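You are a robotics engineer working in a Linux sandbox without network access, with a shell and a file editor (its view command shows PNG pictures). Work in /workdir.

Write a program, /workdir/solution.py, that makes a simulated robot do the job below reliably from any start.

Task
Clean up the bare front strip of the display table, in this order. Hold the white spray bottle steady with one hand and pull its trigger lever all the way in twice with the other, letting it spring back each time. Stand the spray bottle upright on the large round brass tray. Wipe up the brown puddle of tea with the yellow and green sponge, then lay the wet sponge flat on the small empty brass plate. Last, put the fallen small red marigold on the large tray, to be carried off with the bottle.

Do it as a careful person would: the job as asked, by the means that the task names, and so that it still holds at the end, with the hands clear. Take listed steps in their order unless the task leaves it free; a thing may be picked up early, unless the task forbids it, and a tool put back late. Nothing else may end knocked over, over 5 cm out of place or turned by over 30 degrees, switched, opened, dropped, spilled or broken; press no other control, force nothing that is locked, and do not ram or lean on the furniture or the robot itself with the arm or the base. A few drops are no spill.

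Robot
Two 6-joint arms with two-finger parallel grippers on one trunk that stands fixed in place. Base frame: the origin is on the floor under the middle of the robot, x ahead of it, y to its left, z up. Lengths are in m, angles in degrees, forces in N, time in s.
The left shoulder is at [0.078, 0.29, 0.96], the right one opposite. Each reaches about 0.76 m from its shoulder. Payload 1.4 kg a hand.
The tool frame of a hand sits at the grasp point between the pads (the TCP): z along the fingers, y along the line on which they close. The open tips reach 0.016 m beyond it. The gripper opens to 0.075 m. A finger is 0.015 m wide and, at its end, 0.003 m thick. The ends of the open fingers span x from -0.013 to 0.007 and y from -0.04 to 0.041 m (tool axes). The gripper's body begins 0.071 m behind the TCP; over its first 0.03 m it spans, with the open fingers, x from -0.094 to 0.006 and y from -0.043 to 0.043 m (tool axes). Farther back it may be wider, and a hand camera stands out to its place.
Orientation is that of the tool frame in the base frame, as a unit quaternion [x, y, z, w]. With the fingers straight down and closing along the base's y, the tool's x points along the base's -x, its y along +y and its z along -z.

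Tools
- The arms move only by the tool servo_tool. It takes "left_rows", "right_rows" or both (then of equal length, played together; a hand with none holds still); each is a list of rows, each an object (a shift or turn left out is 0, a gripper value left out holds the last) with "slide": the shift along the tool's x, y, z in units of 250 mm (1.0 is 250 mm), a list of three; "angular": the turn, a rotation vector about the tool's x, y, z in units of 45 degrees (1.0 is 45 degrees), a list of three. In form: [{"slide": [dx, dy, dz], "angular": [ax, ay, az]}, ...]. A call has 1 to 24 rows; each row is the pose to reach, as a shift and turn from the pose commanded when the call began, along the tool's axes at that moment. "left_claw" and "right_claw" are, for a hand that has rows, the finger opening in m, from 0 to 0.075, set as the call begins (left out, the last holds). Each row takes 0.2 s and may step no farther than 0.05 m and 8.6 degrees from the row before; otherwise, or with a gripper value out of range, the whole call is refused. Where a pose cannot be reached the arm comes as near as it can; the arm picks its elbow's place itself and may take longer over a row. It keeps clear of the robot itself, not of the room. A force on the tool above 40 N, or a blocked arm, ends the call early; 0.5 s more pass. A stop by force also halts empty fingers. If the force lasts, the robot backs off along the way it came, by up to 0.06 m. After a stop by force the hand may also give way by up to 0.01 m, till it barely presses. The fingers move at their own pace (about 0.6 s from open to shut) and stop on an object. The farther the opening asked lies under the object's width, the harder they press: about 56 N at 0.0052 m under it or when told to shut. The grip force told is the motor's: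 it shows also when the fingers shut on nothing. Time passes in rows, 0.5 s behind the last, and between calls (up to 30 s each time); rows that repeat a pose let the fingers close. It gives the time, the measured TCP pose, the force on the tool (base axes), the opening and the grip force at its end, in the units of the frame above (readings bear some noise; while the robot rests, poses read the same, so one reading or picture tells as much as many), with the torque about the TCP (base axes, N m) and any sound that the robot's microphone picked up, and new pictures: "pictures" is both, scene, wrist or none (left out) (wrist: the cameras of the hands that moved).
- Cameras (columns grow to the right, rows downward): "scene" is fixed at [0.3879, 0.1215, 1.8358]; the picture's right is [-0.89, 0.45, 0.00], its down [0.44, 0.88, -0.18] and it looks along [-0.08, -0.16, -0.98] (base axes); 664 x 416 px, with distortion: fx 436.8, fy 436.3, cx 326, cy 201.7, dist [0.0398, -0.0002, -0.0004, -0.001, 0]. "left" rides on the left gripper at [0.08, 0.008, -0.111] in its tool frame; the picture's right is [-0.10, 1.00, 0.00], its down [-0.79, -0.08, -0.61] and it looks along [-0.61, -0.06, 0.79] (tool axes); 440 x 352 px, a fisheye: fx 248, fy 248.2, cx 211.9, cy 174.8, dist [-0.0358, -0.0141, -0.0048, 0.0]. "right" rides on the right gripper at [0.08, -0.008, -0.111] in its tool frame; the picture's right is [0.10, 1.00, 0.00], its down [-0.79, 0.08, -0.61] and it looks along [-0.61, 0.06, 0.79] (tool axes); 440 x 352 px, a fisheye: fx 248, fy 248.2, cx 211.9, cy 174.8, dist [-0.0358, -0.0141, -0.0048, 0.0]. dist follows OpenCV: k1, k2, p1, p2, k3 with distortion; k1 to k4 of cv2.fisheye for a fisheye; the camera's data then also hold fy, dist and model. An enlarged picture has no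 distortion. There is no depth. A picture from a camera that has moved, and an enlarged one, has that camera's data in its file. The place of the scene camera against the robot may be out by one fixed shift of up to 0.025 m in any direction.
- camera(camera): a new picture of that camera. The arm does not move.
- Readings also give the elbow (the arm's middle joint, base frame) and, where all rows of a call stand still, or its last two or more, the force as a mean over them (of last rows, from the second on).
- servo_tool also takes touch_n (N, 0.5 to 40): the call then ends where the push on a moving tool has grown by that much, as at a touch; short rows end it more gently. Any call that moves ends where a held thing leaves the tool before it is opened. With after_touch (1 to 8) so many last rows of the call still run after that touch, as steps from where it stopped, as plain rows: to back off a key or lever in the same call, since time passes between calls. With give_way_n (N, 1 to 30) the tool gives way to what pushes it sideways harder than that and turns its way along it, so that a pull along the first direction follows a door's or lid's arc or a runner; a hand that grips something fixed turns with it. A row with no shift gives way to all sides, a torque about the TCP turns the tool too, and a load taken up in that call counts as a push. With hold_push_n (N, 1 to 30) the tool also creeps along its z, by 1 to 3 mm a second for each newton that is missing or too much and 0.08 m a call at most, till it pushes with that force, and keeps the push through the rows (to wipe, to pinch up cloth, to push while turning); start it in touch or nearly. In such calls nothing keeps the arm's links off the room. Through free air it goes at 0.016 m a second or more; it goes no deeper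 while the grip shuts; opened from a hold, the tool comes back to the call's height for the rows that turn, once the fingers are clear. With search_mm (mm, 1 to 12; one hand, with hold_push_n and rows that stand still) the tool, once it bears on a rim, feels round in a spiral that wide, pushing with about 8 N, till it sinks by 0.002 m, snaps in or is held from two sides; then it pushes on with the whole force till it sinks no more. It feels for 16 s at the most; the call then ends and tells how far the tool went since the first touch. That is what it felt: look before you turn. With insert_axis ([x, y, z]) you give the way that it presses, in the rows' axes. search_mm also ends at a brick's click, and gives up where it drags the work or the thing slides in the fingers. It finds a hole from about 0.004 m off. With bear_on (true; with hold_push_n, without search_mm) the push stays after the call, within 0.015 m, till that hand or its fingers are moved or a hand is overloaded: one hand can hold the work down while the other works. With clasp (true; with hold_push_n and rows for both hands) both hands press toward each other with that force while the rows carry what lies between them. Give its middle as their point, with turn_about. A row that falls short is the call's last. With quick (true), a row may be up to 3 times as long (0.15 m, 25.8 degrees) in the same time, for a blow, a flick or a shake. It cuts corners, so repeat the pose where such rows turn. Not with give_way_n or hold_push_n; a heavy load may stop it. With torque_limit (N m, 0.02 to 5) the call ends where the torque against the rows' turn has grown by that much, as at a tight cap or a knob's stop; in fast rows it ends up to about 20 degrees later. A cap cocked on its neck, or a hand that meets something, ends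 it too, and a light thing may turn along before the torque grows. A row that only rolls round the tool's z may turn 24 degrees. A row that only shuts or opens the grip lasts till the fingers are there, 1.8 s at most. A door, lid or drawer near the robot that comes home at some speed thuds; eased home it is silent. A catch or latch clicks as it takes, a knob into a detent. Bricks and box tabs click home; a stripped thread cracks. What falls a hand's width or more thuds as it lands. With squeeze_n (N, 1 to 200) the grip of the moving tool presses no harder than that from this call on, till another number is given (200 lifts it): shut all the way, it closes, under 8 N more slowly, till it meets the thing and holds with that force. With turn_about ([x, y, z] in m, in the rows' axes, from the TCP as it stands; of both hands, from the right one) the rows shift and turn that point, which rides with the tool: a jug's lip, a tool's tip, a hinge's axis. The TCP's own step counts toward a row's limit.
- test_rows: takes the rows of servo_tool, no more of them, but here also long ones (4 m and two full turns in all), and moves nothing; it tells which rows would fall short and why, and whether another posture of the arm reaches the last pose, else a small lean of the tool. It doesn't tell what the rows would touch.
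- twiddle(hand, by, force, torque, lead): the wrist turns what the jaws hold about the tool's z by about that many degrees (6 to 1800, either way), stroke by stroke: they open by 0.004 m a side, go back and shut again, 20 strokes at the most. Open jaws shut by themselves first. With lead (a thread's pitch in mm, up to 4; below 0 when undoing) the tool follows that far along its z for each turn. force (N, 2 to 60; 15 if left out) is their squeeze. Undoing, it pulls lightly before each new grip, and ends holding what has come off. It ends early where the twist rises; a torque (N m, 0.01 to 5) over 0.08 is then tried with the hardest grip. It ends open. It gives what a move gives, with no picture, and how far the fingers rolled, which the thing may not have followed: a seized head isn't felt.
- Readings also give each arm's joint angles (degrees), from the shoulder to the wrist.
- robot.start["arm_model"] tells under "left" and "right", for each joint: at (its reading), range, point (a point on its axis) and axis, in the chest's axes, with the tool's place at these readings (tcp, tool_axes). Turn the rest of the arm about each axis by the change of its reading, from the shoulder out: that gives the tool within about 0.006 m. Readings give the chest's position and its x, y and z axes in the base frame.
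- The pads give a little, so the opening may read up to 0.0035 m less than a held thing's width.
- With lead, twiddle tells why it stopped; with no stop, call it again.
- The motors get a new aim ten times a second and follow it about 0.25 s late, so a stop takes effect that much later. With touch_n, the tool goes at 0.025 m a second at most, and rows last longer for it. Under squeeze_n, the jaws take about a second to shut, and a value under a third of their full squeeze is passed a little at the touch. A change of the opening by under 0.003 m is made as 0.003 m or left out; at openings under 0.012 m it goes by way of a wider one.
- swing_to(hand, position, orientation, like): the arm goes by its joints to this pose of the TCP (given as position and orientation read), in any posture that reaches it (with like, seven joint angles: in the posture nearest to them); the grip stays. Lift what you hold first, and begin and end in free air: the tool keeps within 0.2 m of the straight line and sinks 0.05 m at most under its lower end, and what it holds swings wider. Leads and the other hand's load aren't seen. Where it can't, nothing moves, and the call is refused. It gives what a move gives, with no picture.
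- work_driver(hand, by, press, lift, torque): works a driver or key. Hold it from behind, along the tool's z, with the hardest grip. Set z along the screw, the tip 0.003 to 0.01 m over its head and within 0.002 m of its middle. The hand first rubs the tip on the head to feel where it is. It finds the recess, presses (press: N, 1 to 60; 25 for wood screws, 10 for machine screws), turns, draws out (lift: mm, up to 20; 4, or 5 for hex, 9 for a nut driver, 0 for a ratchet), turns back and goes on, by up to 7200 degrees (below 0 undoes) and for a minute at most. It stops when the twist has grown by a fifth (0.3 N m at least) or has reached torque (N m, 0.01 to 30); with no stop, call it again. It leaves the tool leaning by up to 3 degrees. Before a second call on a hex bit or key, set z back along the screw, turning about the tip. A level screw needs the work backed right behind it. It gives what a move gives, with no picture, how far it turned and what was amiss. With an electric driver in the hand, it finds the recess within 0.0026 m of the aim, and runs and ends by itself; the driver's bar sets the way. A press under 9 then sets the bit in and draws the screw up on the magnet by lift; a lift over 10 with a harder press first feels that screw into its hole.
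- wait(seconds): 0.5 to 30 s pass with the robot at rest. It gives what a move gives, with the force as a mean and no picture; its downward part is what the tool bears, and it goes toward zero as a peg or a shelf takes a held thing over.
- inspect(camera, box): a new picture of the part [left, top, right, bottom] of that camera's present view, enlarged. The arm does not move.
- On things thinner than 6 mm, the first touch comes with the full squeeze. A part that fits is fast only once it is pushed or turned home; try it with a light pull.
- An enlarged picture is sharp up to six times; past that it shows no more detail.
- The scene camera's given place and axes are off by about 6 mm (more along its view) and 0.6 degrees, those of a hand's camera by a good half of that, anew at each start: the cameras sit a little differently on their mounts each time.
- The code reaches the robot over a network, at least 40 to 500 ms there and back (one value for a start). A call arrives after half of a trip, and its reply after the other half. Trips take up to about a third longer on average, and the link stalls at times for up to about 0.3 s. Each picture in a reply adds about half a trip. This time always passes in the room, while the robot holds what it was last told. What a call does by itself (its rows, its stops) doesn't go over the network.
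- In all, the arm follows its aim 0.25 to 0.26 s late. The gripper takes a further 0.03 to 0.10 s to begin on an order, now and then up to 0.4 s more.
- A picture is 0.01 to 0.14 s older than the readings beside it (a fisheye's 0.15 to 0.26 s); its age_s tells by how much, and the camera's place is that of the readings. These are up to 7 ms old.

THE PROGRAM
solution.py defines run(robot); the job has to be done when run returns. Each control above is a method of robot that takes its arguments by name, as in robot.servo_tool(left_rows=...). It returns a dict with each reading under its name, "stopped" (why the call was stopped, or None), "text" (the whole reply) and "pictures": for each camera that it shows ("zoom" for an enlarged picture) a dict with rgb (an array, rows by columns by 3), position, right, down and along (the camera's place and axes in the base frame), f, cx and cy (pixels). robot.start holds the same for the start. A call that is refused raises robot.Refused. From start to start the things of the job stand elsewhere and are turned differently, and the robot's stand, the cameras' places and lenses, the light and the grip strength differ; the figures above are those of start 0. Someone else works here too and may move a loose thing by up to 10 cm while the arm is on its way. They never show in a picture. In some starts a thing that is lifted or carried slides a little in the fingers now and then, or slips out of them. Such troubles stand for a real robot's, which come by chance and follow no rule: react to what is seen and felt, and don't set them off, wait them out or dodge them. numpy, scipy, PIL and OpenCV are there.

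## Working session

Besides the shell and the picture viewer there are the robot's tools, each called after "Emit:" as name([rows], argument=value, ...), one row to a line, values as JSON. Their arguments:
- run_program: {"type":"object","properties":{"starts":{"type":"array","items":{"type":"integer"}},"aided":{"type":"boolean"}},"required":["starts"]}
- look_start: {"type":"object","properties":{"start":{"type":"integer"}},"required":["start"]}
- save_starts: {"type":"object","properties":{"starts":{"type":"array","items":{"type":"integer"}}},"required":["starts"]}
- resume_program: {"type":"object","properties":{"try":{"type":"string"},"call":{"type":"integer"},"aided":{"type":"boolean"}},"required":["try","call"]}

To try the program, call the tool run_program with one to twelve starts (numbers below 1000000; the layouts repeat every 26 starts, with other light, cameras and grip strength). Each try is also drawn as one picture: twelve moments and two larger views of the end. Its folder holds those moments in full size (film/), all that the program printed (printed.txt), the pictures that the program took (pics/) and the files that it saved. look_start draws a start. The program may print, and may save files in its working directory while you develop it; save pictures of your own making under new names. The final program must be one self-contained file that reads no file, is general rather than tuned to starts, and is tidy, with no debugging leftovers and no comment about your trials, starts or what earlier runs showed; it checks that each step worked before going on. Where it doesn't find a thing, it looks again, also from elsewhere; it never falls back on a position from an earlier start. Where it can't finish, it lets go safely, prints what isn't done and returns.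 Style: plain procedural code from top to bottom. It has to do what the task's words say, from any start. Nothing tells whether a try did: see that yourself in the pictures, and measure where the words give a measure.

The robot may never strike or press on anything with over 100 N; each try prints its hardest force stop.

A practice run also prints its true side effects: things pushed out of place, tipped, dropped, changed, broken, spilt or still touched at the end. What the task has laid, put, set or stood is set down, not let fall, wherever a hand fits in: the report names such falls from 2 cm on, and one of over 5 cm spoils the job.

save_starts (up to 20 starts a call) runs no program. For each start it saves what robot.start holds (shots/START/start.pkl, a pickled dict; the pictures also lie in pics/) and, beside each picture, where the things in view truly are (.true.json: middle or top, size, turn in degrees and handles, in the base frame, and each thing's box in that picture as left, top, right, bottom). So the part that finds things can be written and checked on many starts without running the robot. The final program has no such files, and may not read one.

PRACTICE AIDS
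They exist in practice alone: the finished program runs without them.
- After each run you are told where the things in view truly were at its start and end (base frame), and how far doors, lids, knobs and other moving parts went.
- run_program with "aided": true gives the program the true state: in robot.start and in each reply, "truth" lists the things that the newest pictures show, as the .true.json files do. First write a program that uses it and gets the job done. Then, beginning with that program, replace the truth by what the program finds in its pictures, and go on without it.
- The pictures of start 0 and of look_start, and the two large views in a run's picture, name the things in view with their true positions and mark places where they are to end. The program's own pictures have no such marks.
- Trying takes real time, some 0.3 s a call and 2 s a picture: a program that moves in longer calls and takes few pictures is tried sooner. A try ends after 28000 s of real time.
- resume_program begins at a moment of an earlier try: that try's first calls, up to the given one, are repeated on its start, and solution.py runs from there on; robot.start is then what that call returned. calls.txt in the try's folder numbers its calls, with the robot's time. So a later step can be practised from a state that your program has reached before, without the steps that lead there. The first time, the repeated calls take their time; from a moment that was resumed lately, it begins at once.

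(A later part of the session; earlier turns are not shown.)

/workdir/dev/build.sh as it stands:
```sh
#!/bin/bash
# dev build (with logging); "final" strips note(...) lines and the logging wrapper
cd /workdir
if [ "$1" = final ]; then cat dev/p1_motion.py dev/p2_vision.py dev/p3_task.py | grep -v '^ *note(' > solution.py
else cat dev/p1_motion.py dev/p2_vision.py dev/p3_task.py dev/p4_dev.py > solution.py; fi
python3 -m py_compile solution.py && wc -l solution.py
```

```bash
cd /workdir; dev/build.sh final; cp solution.py dev/final_v4.py; awk 'length>125' solution.py | wc -l; grep -nE "note\(|open\(|pickle|truth" solution.py; python3 -m pyflakes solution.py 2>&1 | head; cat dev/p2_vision.py
```

```text
1402 solution.py
0
python3.13: No module named pyflakes


def project(view, points):
    points = np.asarray(points, float) - view["position"]
    x, y, z = points @ view["right"], points @ view["down"], points @ view["along"]
    if view.get("model") == "fisheye":
        radius = np.maximum(np.hypot(x, y), 1e-9)
        angle = np.arctan2(radius, z)
        scale = angle * np.polyval([*view["dist"][::-1], 1], np.minimum(angle, 1.25) ** 2) / radius
    else:
        z = np.maximum(z, 1e-3)
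        k1, k2 = view.get("dist", (0, 0))[:2]
        scale = np.polyval([k2, k1, 1], (x * x + y * y) / (z * z)) / z
    return np.stack([view["f"] * x * scale + view["cx"], view.get("fy", view["f"]) * y * scale + view["cy"]], -1)


def scale_at(view, point):
    """Pixels to a metre at that point."""
    return np.linalg.norm(project(view, point + 0.001 * view["right"]) - project(view, point)) * 1000


def ramp(value, zero, one):
    return np.clip((value - zero) / (one - zero), 0, 1).astype(np.float32)


def tints(rgb, blur=0.7):
    """Log ratios red to green and green to blue, which shading hardly changes, and the brightness."""
    rgb = cv2.GaussianBlur(rgb.astype(np.float32), (0, 0), blur)
    logs = np.log(rgb + 8)
    return logs[..., 0] - logs[..., 1], logs[..., 1] - logs[..., 2], rgb.max(-1)


def amplified(view, gains):
    return dict(view, rgb=np.uint8(np.minimum(view["rgb"] * gains, 255)))


def mount_error(view, place, axes, opening):
    """How far a hand's camera sits off its given place, in tool axes, from where it sees the fingertips."""
    tips = np.array([place + axes @ [0.006, side * (opening / 2 + 0.002), 0.0145] for side in (-1, 1)])
    seen = []
    for column, row in project(view, tips).astype(int):
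        window = cv2.resize(view["rgb"][row - 25:row + 45, column - 35:column + 35], None, fx=3, fy=3,
                            interpolation=cv2.INTER_CUBIC)
        warm, _, bright = tints(window, 1.5)
        finger = bright[-30:] < np.percentile(bright[-30:], 15)
        grey = ((bright < 0.55 * bright[-30:][finger].mean() + 0.45 * np.percentile(bright[:60], 60))
                & (warm > np.median(warm[-30:][finger]) - 0.18))
        labels = ndimage.label(ndimage.binary_opening(grey, np.ones((4, 4))))[0]
        rows, columns = np.nonzero(labels == max(1, np.bincount(labels[-1], labels[-1] > 0).argmax()))
        if len(rows) < 600 or rows.min() == 0 or (rows < rows.min() + 24).sum() > 600:
            return None
        seen.append([column - 35 + (columns[rows < rows.min() + 9].mean() - 1) / 3, row - 25 + (rows.min() - 1) / 3])
    slopes = np.array([(project(view, tips - 0.001 * axis) - project(view, tips)).ravel() * 1000 for axis in axes.T])
    error = np.linalg.lstsq(slopes.T, (seen - project(view, tips)).ravel(), rcond=None)[0]
    return error if np.linalg.norm(error) < 0.016 else None


def ring(radius_x, radius_y, height, squareness=2.0, count=24):
    angles = np.linspace(0, 2 * np.pi, count, endpoint=False)
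    x, y = np.cos(angles), np.sin(angles)
    norm = (np.abs(x) ** squareness + np.abs(y) ** squareness) ** (1 / squareness)
    return np.column_stack([radius_x * x / norm, radius_y * y / norm, np.full(count, height)])


def drum(radius, low, high):
    return np.vstack([ring(radius, radius, low), ring(radius, radius, high)])


def slab(outline, width):
    return np.array([[x, side * width / 2, z] for x, z in outline for side in (-1, 1)])


def render(view, parts, place, axes):
    """Picture of convex parts at a pose, painted in their order."""
    canvas = np.zeros(view["rgb"].shape, np.uint8)
    for points, paint in parts:
        pixels = np.clip(project(view, points @ axes.T + place), -3000, 3000)
        cv2.fillConvexPoly(canvas, cv2.convexHull(np.int32(pixels * 16)), paint, cv2.LINE_AA, 4)
    return canvas.astype(np.float32) / 255


def render_bottle(view, place, axes, pulled=0.0):
    """The bottle, its origin in the middle of the collar and its x towards the nozzle."""
    ahead, _, above = axes.T @ (view["position"] - place)
    body = [(np.vstack([ring(0.053, 0.029, -COLLAR, 2.6), ring(0.053, 0.029, -0.122, 2.6)]), LABEL),
            (np.vstack([ring(0.053, 0.029, -0.122, 2.6), ring(0.046, 0.027, -0.103, 2.5),
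                        ring(0.015, 0.014, -0.040)]), WHITE)]
    neck = [(drum(0.0144, -0.040, -0.0094), WHITE)]
    collar = [(drum(0.017, -0.0094, 0.0094), ORANGE), (drum(0.011, 0.0094, 0.022), ORANGE)]
    tail = [(slab([(-0.019, 0.020), (-0.019, 0.051), (-0.031, 0.043), (-0.040, 0.012), (-0.035, 0.009)], 0.024), WHITE)]
    head = [(slab([(-0.019, 0.020), (0.0456, 0.029), (0.0456, 0.051), (-0.019, 0.051)], 0.024), WHITE)]
    nozzle = [(slab([(0.0456, 0.0335), (0.0597, 0.0335), (0.0597, 0.0473), (0.0456, 0.0473)], 0.0156), ORANGE)]
    pivot = np.array([0.0365, 0, 0.029])
    lever = [((slab(outline, 0.0134) - pivot) @ turn([0, pulled, 0]).T + pivot, ORANGE)
             for outline in ([(0.0346, 0.028), (0.0416, 0.028), (0.0489, 0.002), (0.0421, 0.002)],
                             [(0.0489, 0.002), (0.0421, 0.002), (0.0405, -0.019), (0.0453, -0.019)])]
    column = neck + collar if above > -0.0094 else collar + neck
    middle = tail + column + lever if ahead > -0.019 else lever + column + tail
    top = head + nozzle if ahead > 0.0456 else nozzle + head
    return render(view, body + middle + top if above > 0.022 + 0.14 * ahead else body + top + middle, place, axes)


def fingers_seen(view):
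    """Where the camera's own fingers hide the view, 0 to 1."""
    if "hand" not in view:
        return np.zeros(view["rgb"].shape[:2], np.float32)
    place, axes, opening = view["hand"]
    blade = np.array([[0.008, -0.001, 0.017], [-0.003, -0.001, 0.017], [0.008, 0.004, 0.017], [-0.065, -0.001, -0.05],
                      [0.011, -0.001, -0.055], [0.011, 0.03, -0.055], [-0.06, 0.03, -0.055]]) + [0, opening / 2, 0]
    return render(view, [(blade, WHITE), (blade * [1, -1, 1], WHITE)], place, axes)[..., 1]


def fit_shape(draw, evidence, weight, guess, steps, spreads, blurs):
    """Least-squares fit of the drawing `draw(values)` to the evidence, from coarse to fine.

    `spreads` says how far each value is expected to lie from its guess; `blurs` are in pixels."""
    values, steps, spreads = np.array(guess, float), np.array(steps, float), np.array(spreads, float)
    for blur in blurs:
        for _ in range(4):
            def misfit(at):
                return cv2.GaussianBlur((draw(at) - evidence) * weight, (0, 0), blur).ravel()
            residual = misfit(values)
            slopes = np.array([(misfit(values + step) - misfit(values - step)) / 2 for step in np.diag(steps)])
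            normal = slopes @ slopes.T
            noise = 1.0 * blur
            prior = noise * (steps / spreads) ** 2
            change = np.linalg.solve(normal + np.diag(prior), -slopes @ residual - prior * (values - guess) / steps)
            values += steps * change * min(1, 8 / max(np.abs(change).max(), 1e-9))
            if np.abs(change).max() < 0.15:
                break
    return values


def bottle_colours(rgb):
    """How surely each pixel is the bottle's orange, and its white. Where red clips, orange looks paler and yellower."""
    red, green, blue = cv2.split(cv2.GaussianBlur(rgb.astype(np.float32), (0, 0), 0.8))
    hue, clipped = (green - blue) / np.maximum(red - blue, 1), ramp(red, 240, 252)
    orange = (ramp((red - blue) / (red + 8) + 0.18 * clipped, 0.33, 0.47) * ramp(hue, 0.2, 0.3)
              * ramp(hue - 0.09 * clipped, 0.62, 0.52) * ramp(red, 60, 90))
    warm, yellow, bright = tints(rgb)
    return orange, ramp(warm + yellow, 0.21, 0.11) * ramp(np.hypot(warm, yellow), 0.24, 0.16) * ramp(bright, 90, 130)


def coloured(rgb):
    """How surely each pixel is not the bottle's white; dark ones tell nothing."""
    return (1 - bottle_colours(rgb)[1]) * ramp(tints(rgb)[2], 110, 140)


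def crop(view, points, margin, longest=200):
    """The part of a view round some points, shrunk if it is large."""
    pixels = project(view, points)
    left, top = np.maximum(pixels.min(0) - margin, 0).astype(int)
    right, bottom = np.maximum(pixels.max(0) + margin, 0).astype(int)
    rgb = view["rgb"][top:bottom, left:right]
    if min(rgb.shape[:2]) < 12:
        return None
    factor = min(1.0, longest / max(rgb.shape))
    return dict(view, rgb=cv2.resize(rgb, None, fx=factor, fy=factor, interpolation=cv2.INTER_AREA),
                f=view["f"] * factor, fy=view.get("fy", view["f"]) * factor,
                cx=(view["cx"] - left + 0.5) * factor - 0.5, cy=(view["cy"] - top + 0.5) * factor - 0.5)


def slide_template(pairs):
    """Best total match of (evidence, template) pairs of one size, and the pixel shift that gives it."""
    rows, columns = pairs[0][0].shape
    size = (2 * rows, 2 * columns)
    score = np.fft.irfft2(sum(np.fft.rfft2(evidence, size) * np.conj(np.fft.rfft2(template, size))
                              for evidence, template in pairs), size)
    row, column = np.unravel_index(score.argmax(), size)
    return score.max(), np.array([wrap(column, size[1]), wrap(row, size[0])])


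def halo(mask, width):
    size = 2 * max(1, int(width)) + 1
    return cv2.dilate(mask, np.ones((size, size))) - mask


def bottle_match(view, place, axes, pulled=0.0):
    """Overlap of the model's orange with the picture's, and the white share of its white, each 0 to 1."""
    orange, white = bottle_colours(view["rgb"])
    drawn = render_bottle(view, place, axes, pulled) * (1 - fingers_seen(view))[..., None]
    shown = (drawn[..., 0] * orange).sum()
    spilt = (halo(drawn[..., 0], 0.003 * scale_at(view, place)) * orange * (1 - drawn[..., 2])).sum()
    return shown / (drawn[..., 0].sum() + spilt + 1), (drawn[..., 1] * white).sum() / (drawn[..., 1].sum() + 1)


def white_top(view, place, yaw):
    """Where the bottle's white head and neck show, 0 to 1."""
    top = render(view, [(drum(0.06, -0.05, 0.06), WHITE)], place, np.eye(3))
    return (render_bottle(view, place, turn(UP * yaw)) * top)[..., 1]


def whitened(view, place, yaw):
    """The view without the warm cast that the light round about gives the bottle's white."""
    warm, yellow, bright = tints(view["rgb"])
    white = white_top(view, place, yaw) * (1 - fingers_seen(view)) > 0.99
    white &= (bright > 110) & (bright < 250)
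    if white.sum() < 50:
        return view
    cast = np.clip(np.subtract([np.median(warm[white]), np.median(yellow[white])], WHITE_TINTS), 0, 0.15)
    return amplified(view, np.exp([0, cast[0], cast.sum()]))


def fit_bottle(view, place, yaw, spreads, pulled=0.0):
    """Refine the collar's place, the bottle's axes and the lever's angle from a near guess.

    The orange parts lead; the white ones only have to keep off what is coloured, since white and grey lie all round."""
    top = slab([(-0.04, -0.04), (-0.04, 0.051), (0.0597, -0.018), (0.0597, 0.051)], 0.034)
    view = crop(view, top @ turn(UP * yaw).T + place, 0.014 * scale_at(view, place))
    if view is None:
        return None
    sharp = scale_at(view, place) * 0.001

    def pose(values):
        return values[:3], turn([*values[4:6], 0]) @ turn(UP * values[3]), values[6]

    def draw(values):
        at, axes, angle = pose(values)
        return render_bottle(view, at, axes, angle)[..., :2]

    orange, white = bottle_colours(view["rgb"])
    label = render_bottle(view, place, turn(UP * yaw))[..., 2]
    shown = (1 - label - halo(label, 4 * sharp)) * (1 - fingers_seen(view))
    weight = np.dstack([shown * (1 - 0.25 * orange), shown * 0.7 * coloured(view["rgb"])])
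    values = fit_shape(draw, np.dstack([orange, white]), weight, [*place, yaw, 0, 0, pulled],
                       [0.001, 0.001, 0.001, 2, 2, 2, 2], spreads, np.maximum(0.8, sharp * np.array([3, 1.5, 0.7])))
    at, axes, angle = pose(values)
    return dict(place=at, yaw=values[3], lean=np.r_[values[4:6], 0], pulled=angle, match=bottle_match(view, at, axes, angle))


def slide_bottle(view, guesses):
    """Each (place, yaw) guess slid across the view to where its top fits best; the best of them first."""
    small = crop(view, guesses[0][0][None], 1000, 240)
    orange, plain = bottle_colours(small["rgb"])[0], 1 - coloured(small["rgb"])
    found = []
    for place, yaw in guesses:
        drawn, white = render_bottle(small, place, turn(UP * yaw))[..., 0], white_top(small, place, yaw)
        parts = drawn / (drawn.sum() + 1)
        rim = halo(parts, 0.004 * scale_at(small, place))
        score, (across, down) = slide_template([(orange, parts - 0.4 * rim), (plain, 0.35 * white / (white.sum() + 1))])
        depth = (place - view["position"]) @ view["along"]
        found.append((score, place + (across * view["right"] + down * view["down"]) * depth / small["f"], yaw))
    return [entry[1:] for entry in sorted(found, key=lambda entry: -entry[0])]


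def bottle_from_hand(view, place, yaw):
    """The bottle as a hand's camera sees it, searched for round where it is expected."""
    guesses = [(view["position"] + (place - view["position"]) * factor, yaw) for factor in (0.87, 0.93, 1.0, 1.07, 1.15)]
    guess = slide_bottle(view, guesses)[0]
    return fit_bottle(whitened(view, *guess), *guess, [0.02, 0.02, 0.02, 3, 3, 3, 0.05])


def flatten(view, corner, size, height, cell):
    """The view as seen from straight above on a level plane: rows run along x, columns along y."""
    x, y = np.meshgrid(*[corner[k] + cell * np.arange(int(size[k] / cell)) for k in (0, 1)], indexing="ij")
    pixels = project(view, np.dstack([x, y, np.full_like(x, height)])).astype(np.float32)
    return cv2.remap(view["rgb"], pixels[..., 0], pixels[..., 1], cv2.INTER_LINEAR), x, y


def patch(inside, cell, half):
    """Template from a test on offsets along x and y."""
    offsets = cell * np.arange(-int(half / cell), int(half / cell) + 1)
    return np.float32(inside(*np.meshgrid(offsets, offsets, indexing="ij")))


def mean_over(evidence, template):
    return cv2.filter2D(evidence, -1, template / template.sum(), borderType=cv2.BORDER_CONSTANT)


def find_cloth(view, cast):
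    """A place on the edge at which the cloth begins, for a camera with this colour cast."""
    rgb, x, _ = flatten(view, (0.25, -0.5), (0.65, 1.0), TABLE, 0.004)
    warm, yellow, bright = tints(rgb * np.exp([-cast[0], 0, cast[1]]), 1.5)
    shown = bright > 0
    cloth = (shown & (warm - yellow < -0.15) & (warm < -0.05)).sum(1) / np.maximum(shown.sum(1), 60)
    return dict(place=np.array([x[np.argmax(cloth > 0.35), 0], 0, TABLE])) if cloth.max() > 0.35 else None


def strip_map(view, height, cell=0.002):
    return flatten(view, (room["cloth"] - STRIP - 0.04, -0.7), (STRIP + 0.18, 1.4), height, cell)


def bare_tints(view):
    """The tints and the brightness of the bare top in this view."""
    warm, yellow, bright = tints(flatten(view, (room["cloth"] - 0.24, -0.7), (0.21, 1.4), TABLE, 0.004)[0], 1.0)
    bare = bright >= 0.75 * np.percentile(bright[bright >= min(60, bright.max())], 75)
    return np.median(warm[bare]), np.median(yellow[bare]), np.median(bright[bare])


def colour_cast(view, camera):
    """The tints that a camera adds to the robot's grey: to its own hand's fingers, or else to the two wrists."""
    if camera in SIDE:
        parts = fingers_seen(dict(view, hand=(*tool(camera), gap(camera))))
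    else:
        wrist = [(drum(0.025, -0.17, -0.09) - [0.03, 0, 0], WHITE)]
        parts = sum(render(view, wrist, *tool(hand))[..., 1] for hand in SIDE)
    warm, yellow, bright = tints(view["rgb"], 1.5)
    grey = (parts > 0.99) & (bright > 45) & (bright < 170)
    return np.median([warm[grey], yellow[grey]], 1) - GREY_TINTS if grey.sum() > 100 else np.zeros(2)


def colour_gains(view, cast):
    """Gains for red, green and blue that undo a camera's cast, which the bare top tells more exactly.

    An overexposed top looks paler than it is and would lose its white by a gain under 1."""
    *top, bright = bare_tints(view)
    if bright > 245:
        cast = np.maximum(cast, 0)
    elif np.abs(np.subtract(top, MARBLE_TINTS) - cast).max() < 0.1:
        cast = np.subtract(top, MARBLE_TINTS)
    gains = np.exp([-cast[0], 0, cast[1]])
    return gains * min(1 / gains.min(), max(1, 245 / bright) / gains[0])


def bottle_from_above(view):
    """Places and yaws at which a white head with an orange nozzle shows, the likeliest first."""
    rgb, x, y = strip_map(view, TABLE + COLLAR + 0.049)
    orange, white = bottle_colours(rgb)
    scores = []
    yaws = np.arange(0, 360, 10)
    for yaw in yaws:
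        def box(back, front, side):
            def inside(dx, dy):
                ahead = dx * heading(yaw)[0] + dy * heading(yaw)[1]
                return (ahead > back) & (ahead < front) & (np.abs(dy * heading(yaw)[0] - dx * heading(yaw)[1]) < side)
            return patch(inside, 0.002, 0.075)
        scores.append(mean_over(white, box(-0.03, 0.043, 0.011)) * mean_over(orange, box(0.047, 0.057, 0.007)))
    best, which = np.max(scores, 0), np.argmax(scores, 0)
    peaks = np.argwhere((best == ndimage.maximum_filter(best, 9)) & (best > 0.1))
    found = []
    for row, column in sorted(peaks, key=lambda cell: -best[tuple(cell)])[:12]:
        place, yaw = np.array([x[row, column], y[row, column], TABLE + COLLAR]), yaws[which[row, column]]
        near = crop(view, place[None], 0.2 * scale_at(view, place), 400)
        found.append((np.prod(bottle_match(near, place, turn(UP * yaw))) + 0.3 * best[row, column], place, yaw))
    return [entry[1:] for entry in sorted(found, key=lambda entry: -entry[0])]


def standing_bottle(view, near):
    """The bottle in an enlarged view round `near`, at any yaw; only a clear match is believed to lean."""
    guesses = bottle_from_above(view)[:3]
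    for place, yaw in slide_bottle(view, [(near, yaw) for yaw in range(0, 360, 15)])[:3]:
        sight = place - view["position"]
        guesses.append((place + sight * (near[2] - place[2]) / sight[2], yaw))
    for lean, needed in ((5, 0.78), (view_lean(view), 0.58)):
        fits = [fit_bottle(view, *guess, [0.01, 0.01, view_slack(view), 15, lean, lean, 0.01]) for guess in guesses]
        fits = [fit for fit in fits
                if fit and fit["match"][0] > needed and fit["match"][1] > 0.65 and np.linalg.norm(fit["lean"]) < 15]
        if fits:
            return max(fits, key=lambda fit: np.prod(fit["match"]))
    return None


def sponge_green(rgb):
    warm, yellow, _ = tints(rgb)
    return ramp(warm, -0.07, -0.2) * ramp(yellow, 0.08, 0.17)


def marigold_red(rgb):
    warm, yellow, _ = tints(rgb)
    return ramp(warm, 0.42, 0.66) * ramp(warm - 1.5 * yellow, -0.02, 0.14)


def glare(rgb):
    return ramp(rgb.min(-1).astype(float), 230, 245)


def brass(rgb, bare):
    """How surely each pixel is brass, and how much it tells: the grey arm and white things tell nothing."""
    warm, yellow, _ = tints(rgb)
    metal = ramp(yellow - bare[1] - 0.5 * np.minimum(warm - bare[0], 0), 0.06, 0.16)
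    metal *= ramp(warm, -0.25, -0.1) * ramp(warm, 0.6, 0.45)
    colourless = ramp(warm - bare[0], -0.05, -0.09) * ramp(warm - bare[0], -0.35, -0.25)
    return metal, np.maximum(metal, 1 - colourless)


def sponge_pad(low=-0.006, high=0.0):
    """The green pad, or with other heights any layer of the sponge; origin in the middle of its top."""
    corners = [np.array([x * (SPONGE[0] / 2 - 0.007), y * (SPONGE[1] / 2 - 0.007), 0]) for x in (-1, 1) for y in (-1, 1)]
    return np.vstack([drum(0.007, low, high) + corner for corner in corners])


def dish_shape(radius, depth):
    return np.vstack([ring(radius, radius, 0, count=60), ring(radius - 0.012, radius - 0.012, -depth, count=60)])


def marigold_shape():
    return np.vstack([ring(radius, radius, height)
                      for radius, height in ((0.008, -0.011), (0.0155, -0.004), (0.0155, 0.003), (0.009, 0.011))])


def fit_solid(view, points, colours, place, yaw, spreads, blurs=(6, 3, 1)):
    """Refine the place, yaw and lean of a convex thing of one colour; `colours` gives evidence and weight."""
    view = crop(view, points @ turn(UP * yaw).T + place, 0.03 * scale_at(view, place))
    if view is None:
        return None
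    evidence, weight = colours(view)
    weight = weight * (1 - fingers_seen(view)) * (ndimage.maximum_filter(view["rgb"].max(-1), 3) > 12)

    def pose(values):
        return values[:3], turn([*values[4:], 0]) @ turn(UP * values[3])

    def draw(values):
        return render(view, [(points, WHITE)], *pose(values))[..., 1]

    sharp = 0.001 * scale_at(view, place)
    values = fit_shape(draw, evidence, weight, [*place, yaw, 0, 0], [0.001, 0.001, 0.001, 2, 2, 2], spreads,
                       np.maximum(0.8, sharp * np.array(blurs)))
    drawn = draw(values)
    spilt = (halo(drawn, 4 * sharp) * evidence * weight).sum()
    match = (drawn * evidence * weight).sum() / ((drawn * weight).sum() + spilt + 1)
    return dict(place=values[:3], yaw=values[3], lean=np.r_[values[4:], 0], match=match)


def peak(view, score, x, y, height):
    """The best place on a map, its score and its layer; only round the view's "near" if it has one."""
    if "near" in view:
        score = score * (np.hypot(x - view["near"][0], y - view["near"][1]) < 0.07)
    best = np.unravel_index(score.argmax(), score.shape)
    return np.array([x[best[-2:]], y[best[-2:]], height]), score[best], best[0]


def find_sponge(view):
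    rgb, x, y = strip_map(view, TABLE + SPONGE[2], 0.003)
    green = sponge_green(rgb)
    yaws, scores = np.arange(0, 180, 10), []
    for yaw in yaws:
        def box(margin):
            return patch(lambda dx, dy: (np.abs(dx * heading(yaw)[0] + dy * heading(yaw)[1]) < SPONGE[0] / 2 + margin)
                         & (np.abs(dy * heading(yaw)[0] - dx * heading(yaw)[1]) < SPONGE[1] / 2 + margin), 0.003, 0.08)
        scores.append(mean_over(green, box(0)) - mean_over(green, box(0.016) - box(0.003)))
    place, score, which = peak(view, np.array(scores) - 0.25 * (x > room["cloth"] + 0.01), x, y, TABLE + SPONGE[2])
    if score < 0.45:
        return None
    found = fit_solid(view, sponge_pad(), lambda part: (sponge_green(part["rgb"]), 1.0), place, yaws[which],
                      [0.02, 0.02, view_slack(view), 30, *[view_lean(view)] * 2])
    return found if found and found["match"] > 0.7 else None


def find_marigold(view):
    rgb, x, y = strip_map(view, TABLE + 0.014)
    red = marigold_red(rgb)
    score = (mean_over(red, patch(lambda dx, dy: np.hypot(dx, dy) < 0.015, 0.002, 0.016))
             - 1.5 * mean_over(red, patch(lambda dx, dy: np.abs(np.hypot(dx, dy) - 0.029) < 0.005, 0.002, 0.035)))
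    place, score, _ = peak(view, score - 0.3 * (x > room["cloth"] + 0.01), x, y, TABLE + 0.012)
    if score < 0.35:
        return None
    found = fit_solid(view, marigold_shape(), lambda part: (marigold_red(part["rgb"]), 1.0), place, 0,
                      [0.02, 0.02, view_slack(view), 0.01, 0.01, 0.01], (3, 1))
    return found if found and found["match"] > (0.6 if "hand" in view else 0.33) else None


def find_dish(view, dish):
    radius, depth = dish
    bare = bare_tints(view)
    rgb, x, y = strip_map(view, TABLE + depth, 0.003)
    metal, weight = brass(rgb, bare)

    def band(evidence, inner, outer):
        return mean_over(evidence, patch(lambda dx, dy: (np.hypot(dx, dy) >= inner) & (np.hypot(dx, dy) < outer),
                                         0.003, outer))
    votes = (2 * metal - 1) * weight * (rgb.max(-1) > 0) * (1 - glare(rgb))
    score = (band(votes, radius - 0.014, radius - 0.002) + 0.3 * band(votes, 0, radius - 0.014)
             - 1.5 * band(metal, radius + 0.005, radius + 0.017) - 0.5 * band(metal, radius + 0.017, radius + 0.04))
    place, score, _ = peak(view, score - 0.8 * (x > room["cloth"] + 0.01), x, y, TABLE + depth)
    if score < 0.25:
        return None

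    def rim(part):
        metal, weight = brass(part["rgb"], bare)
        floor, within = (render(part, [(ring(size, size, 0), WHITE)], place, np.eye(3))[..., 1]
                         for size in (radius - 0.025, radius - 0.005))
        return metal, weight * (1 - floor) * (1 - within * glare(part["rgb"]))
    found = fit_solid(view, dish_shape(radius, depth), rim, place, 0,
                      [0.02, 0.02, view_slack(view), 0.01, *[view_lean(view)] * 2])
    return found if found and found["match"] > 0.55 else None


def without(view, *solids):
    """The view with the camera's own fingers and some convex solids blacked out."""
    hidden = fingers_seen(view) + render(view, [(solid, WHITE) for solid in solids], 0, np.eye(3))[..., 1]
    return dict(view, rgb=view["rgb"] * (hidden == 0)[..., None])


def find_tray(view):
    return find_dish(view, TRAY)


def find_plate(view):
    return find_dish(without(view, pillar(room["tray"]["place"], TRAY[0], TRAY[1])), PLATE)


def view_slack(view):
    """How far the height of a thing on the table may seem off in this view."""
    return 0.015 if "hand" in view else 1e-4


def view_lean(view):
    return 3.0 if "hand" in view else 0.01


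def pillar(place, radius, height):
    """A round solid that stands on the table."""
    return drum(radius, TABLE, TABLE + height) + place * [1, 1, 0]


def tea_map(view, level):
    """Where the strip is browner than its bare top by `level`, in square millimetres, and the place of each of them.

    Where red clips, only a clear yellow counts."""
    rgb, x, y = flatten(view, (room["cloth"] - STRIP + 0.006, -0.7), (STRIP - 0.026, 1.4), TABLE, 0.001)
    warm, yellow, bright = tints(rgb, 1.2)
    brown, bare = yellow - 0.75 * warm, bare_tints(view)
    shown = (ndimage.minimum_filter(rgb.max(-1), 9) > 0) & (bright > 0.42 * bare[2])
    tea = shown & (bright < 250)
    if tea.any():
        tea &= brown > min(np.median(brown[tea]), bare[1] - 0.75 * bare[0] + 0.03) + level
    tea |= shown & (bright >= 250) & (brown > 0.1) & (yellow > max(bare[1], MARBLE_TINTS[1]) + 0.09)
    return ndimage.binary_opening(tea, np.ones((3, 3))), np.dstack([x, y, np.full_like(x, TABLE)])


def find_puddle(view):
    """The densest patch of tea, with the parts of it that glare cuts off."""
    tea, places = tea_map(view, 0.07)
    density = ndimage.gaussian_filter(np.float32(tea), 25)
    labels = ndimage.label(density > 0.15 * density.max())[0]
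    points = places[tea & (labels == labels.flat[density.argmax()])]
    return dict(place=(points.min(0) + points.max(0)) / 2, points=points) if len(points) > 400 else None
```

Emit:
run_program(starts=[2037,2038,2039,2040,2041,2042,2043,2044,2045,2046,2047,2048])

```text
start 2037: the program ran to its end; ended at 265 s after 187 calls; force stops 0; side effects: none; picture: runs/067_start2037/film.png
truly, at the start (base frame, m): spray bottle middle [0.625, -0.103, 0.885], turned 27.0 degrees; spray bottle trigger middle [0.592, -0.12, 0.975], turned to -0.0 degrees (shut 0.0, open 20.0); large brass tray middle [0.507, 0.299, 0.76], turned 114.0 degrees; sponge middle [0.47, -0.1, 0.766]; empty brass plate middle [0.584, -0.272, 0.758], turned 13.0 degrees; red marigold middle [0.628, 0.009, 0.762], turned 48.0 degrees
truly, at the end (base frame, m): spray bottle middle [0.508, 0.322, 0.889], turned -30.0 degrees; spray bottle trigger middle [0.476, 0.34, 0.979], turned to -0.0 degrees (shut 0.0, open 20.0); large brass tray middle [0.507, 0.299, 0.76], turned 114.0 degrees; sponge middle [0.587, -0.274, 0.77]; empty brass plate middle [0.584, -0.272, 0.758], turned 13.0 degrees; red marigold middle [0.483, 0.232, 0.766], turned 133.0 degrees
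truly, parts that move: spray bottle trigger turns from 0 (shut) to 20 (open) degrees: -0 at the start, -0 to 20 on the way, -0 at the end; swing switch turns from 0 (shut) to 24 (open) degrees: -0 at the start, -0 to -0 on the way, -0 at the end; umbrella switch turns from 0 (shut) to 24 (open) degrees: -0 at the start, -0 to -0 on the way, -0 at the end; canopy tassel turns from -60 (shut) to 60 (open) degrees: 0 at the start, 0 to 0 on the way, 0 at the end; canopy tassel turns from -60 (shut) to 60 (open) degrees: 0 at the start, 0 to 0 on the way, 0 at the end; rose-frocked doll rider turns from -70 (shut) to 70 (open) degrees: -0 at the start, -0 to -0 on the way, -0 at the end; blue-frocked doll rider turns from -70 (shut) to 70 (open) degrees: -0 at the start, -0 to -0 on the way, -0 at the end; canopy tassel turns from -60 (shut) to 60 (open) degrees: 0 at the start, 0 to 0 on the way, 0 at the end
The whole job is done.

start 2038: the program ran to its end; ended at 309 s after 194 calls; force stops 0; side effects: none; picture: runs/067_start2038/film.png
truly, at the start (base frame, m): spray bottle middle [0.544, -0.089, 0.885], turned -102.0 degrees; spray bottle trigger middle [0.552, -0.053, 0.975], turned to -0.0 degrees (shut 0.0, open 20.0); large brass tray middle [0.441, 0.253, 0.76], turned -80.0 degrees; sponge middle [0.409, -0.141, 0.766]; empty brass plate middle [0.376, -0.321, 0.758], turned -46.0 degrees; red marigold middle [0.507, 0.014, 0.762], turned 130.0 degrees; clay dancer figurine middle [0.641, 0.337, 0.823], turned 2.0 degrees
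truly, at the end (base frame, m): spray bottle middle [0.448, 0.263, 0.889], turned 141.0 degrees; spray bottle trigger middle [0.476, 0.24, 0.979], turned to -0.0 degrees (shut 0.0, open 20.0); large brass tray middle [0.441, 0.253, 0.76], turned -80.0 degrees; sponge middle [0.382, -0.321, 0.77]; empty brass plate middle [0.376, -0.321, 0.758], turned -46.0 degrees; red marigold middle [0.392, 0.196, 0.766], turned -150.0 degrees
truly, parts that move: spray bottle trigger turns from 0 (shut) to 20 (open) degrees: -0 at the start, -0 to 20 on the way, -0 at the end; swing switch turns from 0 (shut) to 24 (open) degrees: -0 at the start, -0 to -0 on the way, -0 at the end; umbrella switch turns from 0 (shut) to 24 (open) degrees: -0 at the start, -0 to -0 on the way, -0 at the end; carousel switch turns from 0 (shut) to 24 (open) degrees: -0 at the start, -0 to -0 on the way, -0 at the end; lights switch turns from 0 (shut) to 24 (open) degrees: 24 at the start, 24 to 24 on the way, 24 at the end; rose-frocked doll rider turns from -70 (shut) to 70 (open) degrees: -0 at the start, -0 to -0 on the way, -0 at the end; blonde doll's left arm turns from 0 (shut) to 130 (open) degrees: 6 at the start, 6 to 6 on the way, 6 at the end; blonde doll's right arm turns from 0 (shut) to 130 (open) degrees: 61.5 at the start, 61.5 to 61.5 on the way, 61.5 at the end
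The whole job is done.

start 2039: the program ran to its end; ended at 205 s after 167 calls; force stops 0; side effects: none; picture: runs/067_start2039/film.png
truly, at the start (base frame, m): spray bottle middle [0.583, -0.057, 0.885], turned -178.0 degrees; spray bottle trigger middle [0.62, -0.055, 0.975], turned to -0.0 degrees (shut 0.0, open 20.0); large brass tray middle [0.494, 0.349, 0.76], turned -172.0 degrees; sponge middle [0.455, -0.109, 0.766]; empty brass plate middle [0.478, -0.334, 0.758], turned 114.0 degrees; red marigold middle [0.537, 0.125, 0.762], turned 38.0 degrees
truly, at the end (base frame, m): spray bottle middle [0.514, 0.315, 0.889], turned 160.0 degrees; large brass tray middle [0.494, 0.349, 0.76], turned -172.0 degrees; sponge middle [0.482, -0.334, 0.77]; empty brass plate middle [0.478, -0.334, 0.758], turned 114.0 degrees; red marigold middle [0.427, 0.35, 0.766], turned 44.0 degrees
truly, parts that move: spray bottle trigger turns from 0 (shut) to 20 (open) degrees: -0 at the start, -0 to 20 on the way, -0 at the end; rose-frocked doll rider turns from -70 (shut) to 70 (open) degrees: -0 at the start, -0 to -0 on the way, -0 at the end; canopy tassel turns from -60 (shut) to 60 (open) degrees: 0 at the start, 0 to 0 on the way, 0 at the end; canopy tassel turns from -60 (shut) to 60 (open) degrees: 0 at the start, 0 to 0 on the way, 0 at the end; swing switch turns from 0 (shut) to 24 (open) degrees: -0 at the start, -0 to -0 on the way, -0 at the end; blue-frocked doll rider turns from -70 (shut) to 70 (open) degrees: -0 at the start, -0 to -0 on the way, -0 at the end; umbrella ride canopy turns from 0 (shut) to 360 (open) degrees: -0 at the start, -0 to -0 on the way, -0 at the end; blonde doll's right arm turns from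 0 (shut) to 130 (open) degrees: 61.5 at the start, 61.5 to 61.5 on the way, 61.5 at the end
The whole job is done.

start 2040: the program ran to its end; ended at 221 s after 171 calls; force stops 0; side effects: none; picture: runs/067_start2040/film.png
truly, at the start (base frame, m): spray bottle middle [0.481, -0.093, 0.885], turned -176.0 degrees; spray bottle trigger middle [0.518, -0.091, 0.975], turned to -0.0 degrees (shut 0.0, open 20.0); large brass tray middle [0.433, 0.261, 0.76], turned 146.0 degrees; sponge middle [0.353, -0.135, 0.766]; empty brass plate middle [0.447, -0.311, 0.758], turned -132.0 degrees; red marigold middle [0.499, 0.018, 0.762], turned -162.0 degrees; yellow sari doll middle [0.645, 0.001, 0.841], turned 90.0 degrees
truly, at the end (base frame, m): spray bottle middle [0.442, 0.278, 0.889], turned 144.0 degrees; spray bottle trigger middle [0.472, 0.257, 0.979], turned to -0.0 degrees (shut 0.0, open 20.0); large brass tray middle [0.433, 0.261, 0.76], turned 146.0 degrees; sponge middle [0.451, -0.313, 0.77]; empty brass plate middle [0.447, -0.311, 0.758], turned -132.0 degrees; red marigold middle [0.417, 0.181, 0.766], turned -66.0 degrees
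truly, parts that move: spray bottle trigger turns from 0 (shut) to 20 (open) degrees: -0 at the start, -0 to 20 on the way, -0 at the end; canopy tassel turns from -60 (shut) to 60 (open) degrees: 0 at the start, 0 to 0 on the way, 0 at the end; swing switch turns from 0 (shut) to 24 (open) degrees: -0 at the start, -0 to -0 on the way, -0 at the end; canopy tassel turns from -60 (shut) to 60 (open) degrees: 0 at the start, 0 to 0 on the way, 0 at the end; canopy tassel turns from -60 (shut) to 60 (open) degrees: 0 at the start, 0 to 0 on the way, 0 at the end; rose-frocked doll rider turns from -70 (shut) to 70 (open) degrees: -0 at the start, -0 to -0 on the way, -0 at the end; blue-frocked doll rider turns from -70 (shut) to 70 (open) degrees: -0 at the start, -0 to -0 on the way, -0 at the end; canopy tassel turns from -60 (shut) to 60 (open) degrees: 0 at the start, 0 to 0 on the way, 0 at the end
The whole job is done.

start 2041: the program ran to its end; ended at 192 s after 154 calls; force stops 0; side effects: none; picture: runs/067_start2041/film.png
truly, at the start (base frame, m): spray bottle middle [0.491, -0.118, 0.885], turned 100.0 degrees; spray bottle trigger middle [0.498, -0.154, 0.975], turned to -0.0 degrees (shut 0.0, open 20.0); large brass tray middle [0.44, 0.307, 0.76], turned 150.0 degrees; sponge middle [0.343, -0.12, 0.766]; empty brass plate middle [0.384, -0.275, 0.758], turned 85.0 degrees; red marigold middle [0.547, -0.017, 0.762], turned -142.0 degrees
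truly, at the end (base frame, m): spray bottle middle [0.438, 0.302, 0.889], turned 152.0 degrees; spray bottle trigger middle [0.471, 0.285, 0.979], turned to -0.0 degrees (shut 0.0, open 20.0); large brass tray middle [0.44, 0.307, 0.76], turned 150.0 degrees; sponge middle [0.391, -0.273, 0.77]; empty brass plate middle [0.384, -0.275, 0.758], turned 85.0 degrees; red marigold middle [0.405, 0.245, 0.766], turned -52.0 degrees
truly, parts that move: spray bottle trigger turns from 0 (shut) to 20 (open) degrees: -0 at the start, -0 to 20 on the way, -0 at the end; blue-frocked doll rider turns from -70 (shut) to 70 (open) degrees: -0 at the start, -0 to -0 on the way, -0 at the end; rose-frocked doll rider turns from -70 (shut) to 70 (open) degrees: -0 at the start, -0 to -0 on the way, -0 at the end; canopy tassel turns from -60 (shut) to 60 (open) degrees: 0 at the start, 0 to 0 on the way, 0 at the end; canopy tassel turns from -60 (shut) to 60 (open) degrees: 0 at the start, 0 to 0 on the way, 0 at the end; umbrella ride canopy turns from 0 (shut) to 360 (open) degrees: -0 at the start, -0 to -0 on the way, -0 at the end; swing switch turns from 0 (shut) to 24 (open) degrees: -0 at the start, -0 to -0 on the way, -0 at the end; umbrella switch turns from 0 (shut) to 24 (open) degrees: -0 at the start, -0 to -0 on the way, -0 at the end
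The whole job is done.

start 2042: the program ran to its end; ended at 290 s after 199 calls; force stops 0; side effects: none; picture: runs/067_start2042/film.png
truly, at the start (base frame, m): spray bottle middle [0.527, -0.079, 0.885], turned 78.0 degrees; spray bottle trigger middle [0.52, -0.114, 0.975], turned to -0.0 degrees (shut 0.0, open 20.0); large brass tray middle [0.433, 0.204, 0.76], turned 90.0 degrees; sponge middle [0.405, -0.093, 0.766]; empty brass plate middle [0.441, -0.314, 0.758], turned 148.0 degrees; red marigold middle [0.485, 0.038, 0.762], turned -52.0 degrees; small potted plant middle [0.638, -0.214, 0.825], turned -90.0 degrees; yellow sari doll middle [0.657, 0.001, 0.841], turned 90.0 degrees; clay dancer figurine middle [0.641, 0.337, 0.823], turned 2.0 degrees
truly, at the end (base frame, m): spray bottle middle [0.437, 0.206, 0.889], turned -43.0 degrees; spray bottle trigger middle [0.41, 0.231, 0.979], turned to -0.0 degrees (shut 0.0, open 20.0); large brass tray middle [0.433, 0.204, 0.76], turned 90.0 degrees; sponge middle [0.447, -0.315, 0.77]; empty brass plate middle [0.441, -0.314, 0.758], turned 148.0 degrees; red marigold middle [0.387, 0.146, 0.766], turned 23.0 degrees
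truly, parts that move: spray bottle trigger turns from 0 (shut) to 20 (open) degrees: -0 at the start, -0 to 20 on the way, -0 at the end; umbrella switch turns from 0 (shut) to 24 (open) degrees: -0 at the start, -0 to -0 on the way, -0 at the end; carousel switch turns from 0 (shut) to 24 (open) degrees: -0 at the start, -0 to -0 on the way, -0 at the end; lights switch turns from 0 (shut) to 24 (open) degrees: 24 at the start, 24 to 24 on the way, 24 at the end; rose-frocked doll rider turns from -70 (shut) to 70 (open) degrees: -0 at the start, -0 to -0 on the way, -0 at the end; blue-frocked doll rider turns from -70 (shut) to 70 (open) degrees: -0 at the start, -0 to -0 on the way, -0 at the end; umbrella ride canopy turns from 0 (shut) to 360 (open) degrees: -0 at the start, -0 to -0 on the way, -0 at the end; floral-frocked doll rider turns from -70 (shut) to 70 (open) degrees: -0 at the start, -0 to -0 on the way, -0 at the end
The whole job is done.

start 2043: the program ran to its end; ended at 224 s after 163 calls; force stops 0; side effects: none; picture: runs/067_start2043/film.png
truly, at the start (base frame, m): spray bottle middle [0.481, -0.067, 0.885], turned 163.0 degrees; spray bottle trigger middle [0.516, -0.078, 0.975], turned to -0.0 degrees (shut 0.0, open 20.0); large brass tray middle [0.404, 0.353, 0.76], turned 74.0 degrees; sponge middle [0.355, -0.055, 0.766]; empty brass plate middle [0.469, -0.267, 0.758], turned -22.0 degrees; red marigold middle [0.538, 0.06, 0.762], turned 41.0 degrees; clay dancer figurine middle [0.641, 0.387, 0.823], turned 2.0 degrees; yellow sari doll middle [0.662, 0.051, 0.841], turned 90.0 degrees; carousel switch middle [0.674, -0.429, 0.802], turned to -0.0 degrees (shut 0.0, open 24.0); umbrella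 switch middle [0.674, -0.382, 0.802], turned to -0.0 degrees (shut 0.0, open 24.0); lights switch middle [0.675, -0.476, 0.802], turned to 24.0 degrees (shut 0.0, open 24.0)
truly, at the end (base frame, m): spray bottle middle [0.424, 0.36, 0.889], turned 160.0 degrees; large brass tray middle [0.404, 0.353, 0.76], turned 74.0 degrees; sponge middle [0.469, -0.268, 0.77]; empty brass plate middle [0.469, -0.267, 0.758], turned -22.0 degrees; red marigold middle [0.375, 0.284, 0.766], turned 136.0 degrees
truly, parts that move: spray bottle trigger turns from 0 (shut) to 20 (open) degrees: -0 at the start, -0 to 20 on the way, -0 at the end; carousel switch turns from 0 (shut) to 24 (open) degrees: -0 at the start, -0 to -0 on the way, -0 at the end; umbrella switch turns from 0 (shut) to 24 (open) degrees: -0 at the start, -0 to -0 on the way, -0 at the end; lights switch turns from 0 (shut) to 24 (open) degrees: 24 at the start, 24 to 24 on the way, 24 at the end; swing switch turns from 0 (shut) to 24 (open) degrees: -0 at the start, -0 to -0 on the way, -0 at the end; canopy tassel turns from -60 (shut) to 60 (open) degrees: 0 at the start, 0 to 0 on the way, 0 at the end; rose-frocked doll rider turns from -70 (shut) to 70 (open) degrees: -0 at the start, -0 to -0 on the way, -0 at the end; blonde doll's right arm turns from 0 (shut) to 130 (open) degrees: 61.5 at the start, 61.5 to 61.5 on the way, 61.5 at the end
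The whole job is done.

start 2044: the program ran to its end; ended at 234 s after 178 calls; force stops 0; side effects: none; picture: runs/067_start2044/film.png
truly, at the start (base frame, m): spray bottle middle [0.556, -0.072, 0.885], turned -64.0 degrees; spray bottle trigger middle [0.54, -0.039, 0.975], turned to -0.0 degrees (shut 0.0, open 20.0); large brass tray middle [0.484, 0.291, 0.76], turned -79.0 degrees; sponge middle [0.438, -0.114, 0.766]; empty brass plate middle [0.453, -0.252, 0.758], turned 176.0 degrees; red marigold middle [0.574, 0.05, 0.762], turned -124.0 degrees
truly, at the end (base frame, m): spray bottle middle [0.482, 0.299, 0.889], turned -33.0 degrees; spray bottle trigger middle [0.451, 0.319, 0.979], turned to -0.0 degrees (shut 0.0, open 20.0); large brass tray middle [0.484, 0.291, 0.76], turned -79.0 degrees; sponge middle [0.458, -0.25, 0.77]; empty brass plate middle [0.453, -0.252, 0.758], turned 176.0 degrees; red marigold middle [0.454, 0.213, 0.766], turned -8.0 degrees
truly, parts that move: spray bottle trigger turns from 0 (shut) to 20 (open) degrees: -0 at the start, -0 to 20 on the way, -0 at the end; blue-frocked doll rider turns from -70 (shut) to 70 (open) degrees: -0 at the start, -0 to -0 on the way, -0 at the end; rose-frocked doll rider turns from -70 (shut) to 70 (open) degrees: -0 at the start, -0 to -0 on the way, -0 at the end; umbrella ride canopy turns from 0 (shut) to 360 (open) degrees: -0 at the start, -0 to -0 on the way, -0 at the end; canopy tassel turns from -60 (shut) to 60 (open) degrees: 0 at the start, 0 to 0 on the way, 0 at the end; swing switch turns from 0 (shut) to 24 (open) degrees: -0 at the start, -0 to -0 on the way, -0 at the end; blonde doll's right arm turns from 0 (shut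) to 130 (open) degrees: 61.5 at the start, 61.5 to 61.5 on the way, 61.5 at the end; umbrella switch turns from 0 (shut) to 24 (open) degrees: -0 at the start, -0 to -0 on the way, -0 at the end
The whole job is done.

start 2045: the program ran to its end; ended at 225 s after 162 calls; force stops 0; side effects: none; picture: runs/067_start2045/film.png
truly, at the start (base frame, m): spray bottle middle [0.529, -0.022, 0.885], turned -4.0 degrees; spray bottle trigger middle [0.492, -0.019, 0.975], turned to -0.0 degrees (shut 0.0, open 20.0); large brass tray middle [0.393, 0.281, 0.76], turned -8.0 degrees; sponge middle [0.349, -0.099, 0.766]; empty brass plate middle [0.441, -0.254, 0.758], turned -170.0 degrees; red marigold middle [0.479, 0.06, 0.762], turned -166.0 degrees
truly, at the end (base frame, m): spray bottle middle [0.388, 0.299, 0.889], turned -35.0 degrees; large brass tray middle [0.393, 0.281, 0.76], turned -8.0 degrees; sponge middle [0.444, -0.255, 0.77]; empty brass plate middle [0.441, -0.254, 0.758], turned -170.0 degrees; red marigold middle [0.358, 0.212, 0.766], turned -80.0 degrees
truly, parts that move: spray bottle trigger turns from 0 (shut) to 20 (open) degrees: -0 at the start, -0 to 20 on the way, -0 at the end; rose-frocked doll rider turns from -70 (shut) to 70 (open) degrees: -0 at the start, -0 to -0 on the way, -0 at the end; blue-frocked doll rider turns from -70 (shut) to 70 (open) degrees: -0 at the start, -0 to -0 on the way, -0 at the end; canopy tassel turns from -60 (shut) to 60 (open) degrees: 0 at the start, 0 to 0 on the way, 0 at the end; canopy tassel turns from -60 (shut) to 60 (open) degrees: 0 at the start, 0 to 0 on the way, 0 at the end; umbrella ride canopy turns from 0 (shut) to 360 (open) degrees: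 -0 at the start, -0 to -0 on the way, -0 at the end; floral-frocked doll rider turns from -70 (shut) to 70 (open) degrees: -0 at the start, -0 to -0 on the way, -0 at the end; canopy tassel turns from -60 (shut) to 60 (open) degrees: -0 at the start, -0 to -0 on the way, -0 at the end
The whole job is done.

start 2046: the program ran to its end; ended at 238 s after 189 calls; force stops 0; side effects: none; picture: runs/067_start2046/film.png
truly, at the start (base frame, m): spray bottle middle [0.576, -0.085, 0.885], turned -22.0 degrees; spray bottle trigger middle [0.542, -0.072, 0.975], turned to -0.0 degrees (shut 0.0, open 20.0); large brass tray middle [0.49, 0.208, 0.76], turned 83.0 degrees; sponge middle [0.405, -0.168, 0.766]; empty brass plate middle [0.499, -0.36, 0.758], turned -151.0 degrees; red marigold middle [0.609, 0.0, 0.762], turned -111.0 degrees
truly, at the end (base frame, m): spray bottle middle [0.497, 0.23, 0.889], turned -42.0 degrees; large brass tray middle [0.49, 0.208, 0.76], turned 83.0 degrees; sponge middle [0.504, -0.361, 0.77]; empty brass plate middle [0.499, -0.36, 0.758], turned -151.0 degrees; red marigold middle [0.461, 0.16, 0.766], turned -61.0 degrees
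truly, parts that move: spray bottle trigger turns from 0 (shut) to 20 (open) degrees: -0 at the start, -0 to 20 on the way, -0 at the end; canopy tassel turns from -60 (shut) to 60 (open) degrees: 0 at the start, 0 to 0 on the way, 0 at the end; canopy tassel turns from -60 (shut) to 60 (open) degrees: 0 at the start, 0 to 0 on the way, 0 at the end; rose-frocked doll rider turns from -70 (shut) to 70 (open) degrees: -0 at the start, -0 to -0 on the way, -0 at the end; blue-frocked doll rider turns from -70 (shut) to 70 (open) degrees: -0 at the start, -0 to -0 on the way, -0 at the end; umbrella ride canopy turns from 0 (shut) to 360 (open) degrees: -0 at the start, -0 to -0 on the way, -0 at the end; canopy tassel turns from -60 (shut) to 60 (open) degrees: 0 at the start, 0 to 0 on the way, 0 at the end; swing switch turns from 0 (shut) to 24 (open) degrees: -0 at the start, -0 to -0 on the way, -0 at the end
The whole job is done.

start 2047: the program ran to its end; ended at 263 s after 160 calls; force stops 0; side effects: none; picture: runs/067_start2047/film.png
truly, at the start (base frame, m): spray bottle middle [0.53, -0.043, 0.885], turned -96.0 degrees; spray bottle trigger middle [0.534, -0.006, 0.975], turned to -0.0 degrees (shut 0.0, open 20.0); large brass tray middle [0.444, 0.339, 0.76], turned 3.0 degrees; sponge middle [0.337, -0.084, 0.766]; empty brass plate middle [0.424, -0.258, 0.758], turned 142.0 degrees; red marigold middle [0.491, 0.076, 0.762], turned -175.0 degrees; carousel switch middle [0.674, -0.429, 0.802], turned to -0.0 degrees (shut 0.0, open 24.0); umbrella switch middle [0.674, -0.382, 0.802], turned to -0.0 degrees (shut 0.0, open 24.0); lights switch middle [0.675, -0.476, 0.802], turned to 24.0 degrees (shut 0.0,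 open 24.0)
truly, at the end (base frame, m): spray bottle middle [0.446, 0.353, 0.889], turned -21.0 degrees; spray bottle trigger middle [0.412, 0.366, 0.979], turned to -0.0 degrees (shut 0.0, open 20.0); large brass tray middle [0.444, 0.339, 0.76], turned 3.0 degrees; sponge middle [0.427, -0.258, 0.77]; empty brass plate middle [0.424, -0.258, 0.758], turned 142.0 degrees; red marigold middle [0.422, 0.267, 0.766], turned -79.0 degrees
truly, parts that move: spray bottle trigger turns from 0 (shut) to 20 (open) degrees: -0 at the start, -0 to 20 on the way, -0 at the end; carousel switch turns from 0 (shut) to 24 (open) degrees: -0 at the start, -0 to -0 on the way, -0 at the end; umbrella switch turns from 0 (shut) to 24 (open) degrees: -0 at the start, -0 to -0 on the way, -0 at the end; lights switch turns from 0 (shut) to 24 (open) degrees: 24 at the start, 24 to 24 on the way, 24 at the end; blue-frocked doll rider turns from -70 (shut) to 70 (open) degrees: -0 at the start, -0 to -0 on the way, -0 at the end; rose-frocked doll rider turns from -70 (shut) to 70 (open) degrees: -0 at the start, -0 to -0 on the way, -0 at the end; umbrella ride canopy turns from 0 (shut) to 360 (open) degrees: -0 at the start, -0 to -0 on the way, -0 at the end; black-hatted doll rider turns from -70 (shut) to 70 (open) degrees: 0 at the start, 0 to 0 on the way, 0 at the end
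The whole job is done.

start 2048: the program ran to its end; ended at 238 s after 192 calls; force stops 0; side effects: none; picture: runs/067_start2048/film.png
truly, at the start (base frame, m): spray bottle middle [0.551, -0.076, 0.885], turned 69.0 degrees; spray bottle trigger middle [0.538, -0.111, 0.975], turned to -0.0 degrees (shut 0.0, open 20.0); large brass tray middle [0.487, 0.266, 0.76], turned 174.0 degrees; sponge middle [0.402, -0.11, 0.766]; empty brass plate middle [0.501, -0.312, 0.758], turned 133.0 degrees; red marigold middle [0.539, 0.062, 0.762], turned -37.0 degrees
truly, at the end (base frame, m): spray bottle middle [0.49, 0.288, 0.889], turned -34.0 degrees; spray bottle trigger middle [0.46, 0.308, 0.979], turned to -0.0 degrees (shut 0.0, open 20.0); large brass tray middle [0.487, 0.266, 0.76], turned 175.0 degrees; sponge middle [0.506, -0.312, 0.77]; empty brass plate middle [0.501, -0.312, 0.758], turned 133.0 degrees; red marigold middle [0.449, 0.215, 0.766], turned 48.0 degrees
truly, parts that move: spray bottle trigger turns from 0 (shut) to 20 (open) degrees: -0 at the start, -0 to 20 on the way, -0 at the end; swing switch turns from 0 (shut) to 24 (open) degrees: -0 at the start, -0 to -0 on the way, -0 at the end; umbrella switch turns from 0 (shut) to 24 (open) degrees: -0 at the start, -0 to -0 on the way, -0 at the end; carousel switch turns from 0 (shut) to 24 (open) degrees: -0 at the start, -0 to -0 on the way, -0 at the end; rose-frocked doll rider turns from -70 (shut) to 70 (open) degrees: -0 at the start, -0 to -0 on the way, -0 at the end; blue-frocked doll rider turns from -70 (shut) to 70 (open) degrees: -0 at the start, -0 to -0 on the way, -0 at the end; umbrella ride canopy turns from 0 (shut) to 360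 (open) degrees: -0 at the start, -0 to -0 on the way, -0 at the end; canopy tassel turns from -60 (shut) to 60 (open) degrees: 0 at the start, 0 to 0 on the way, 0 at the end
The whole job is done.
```

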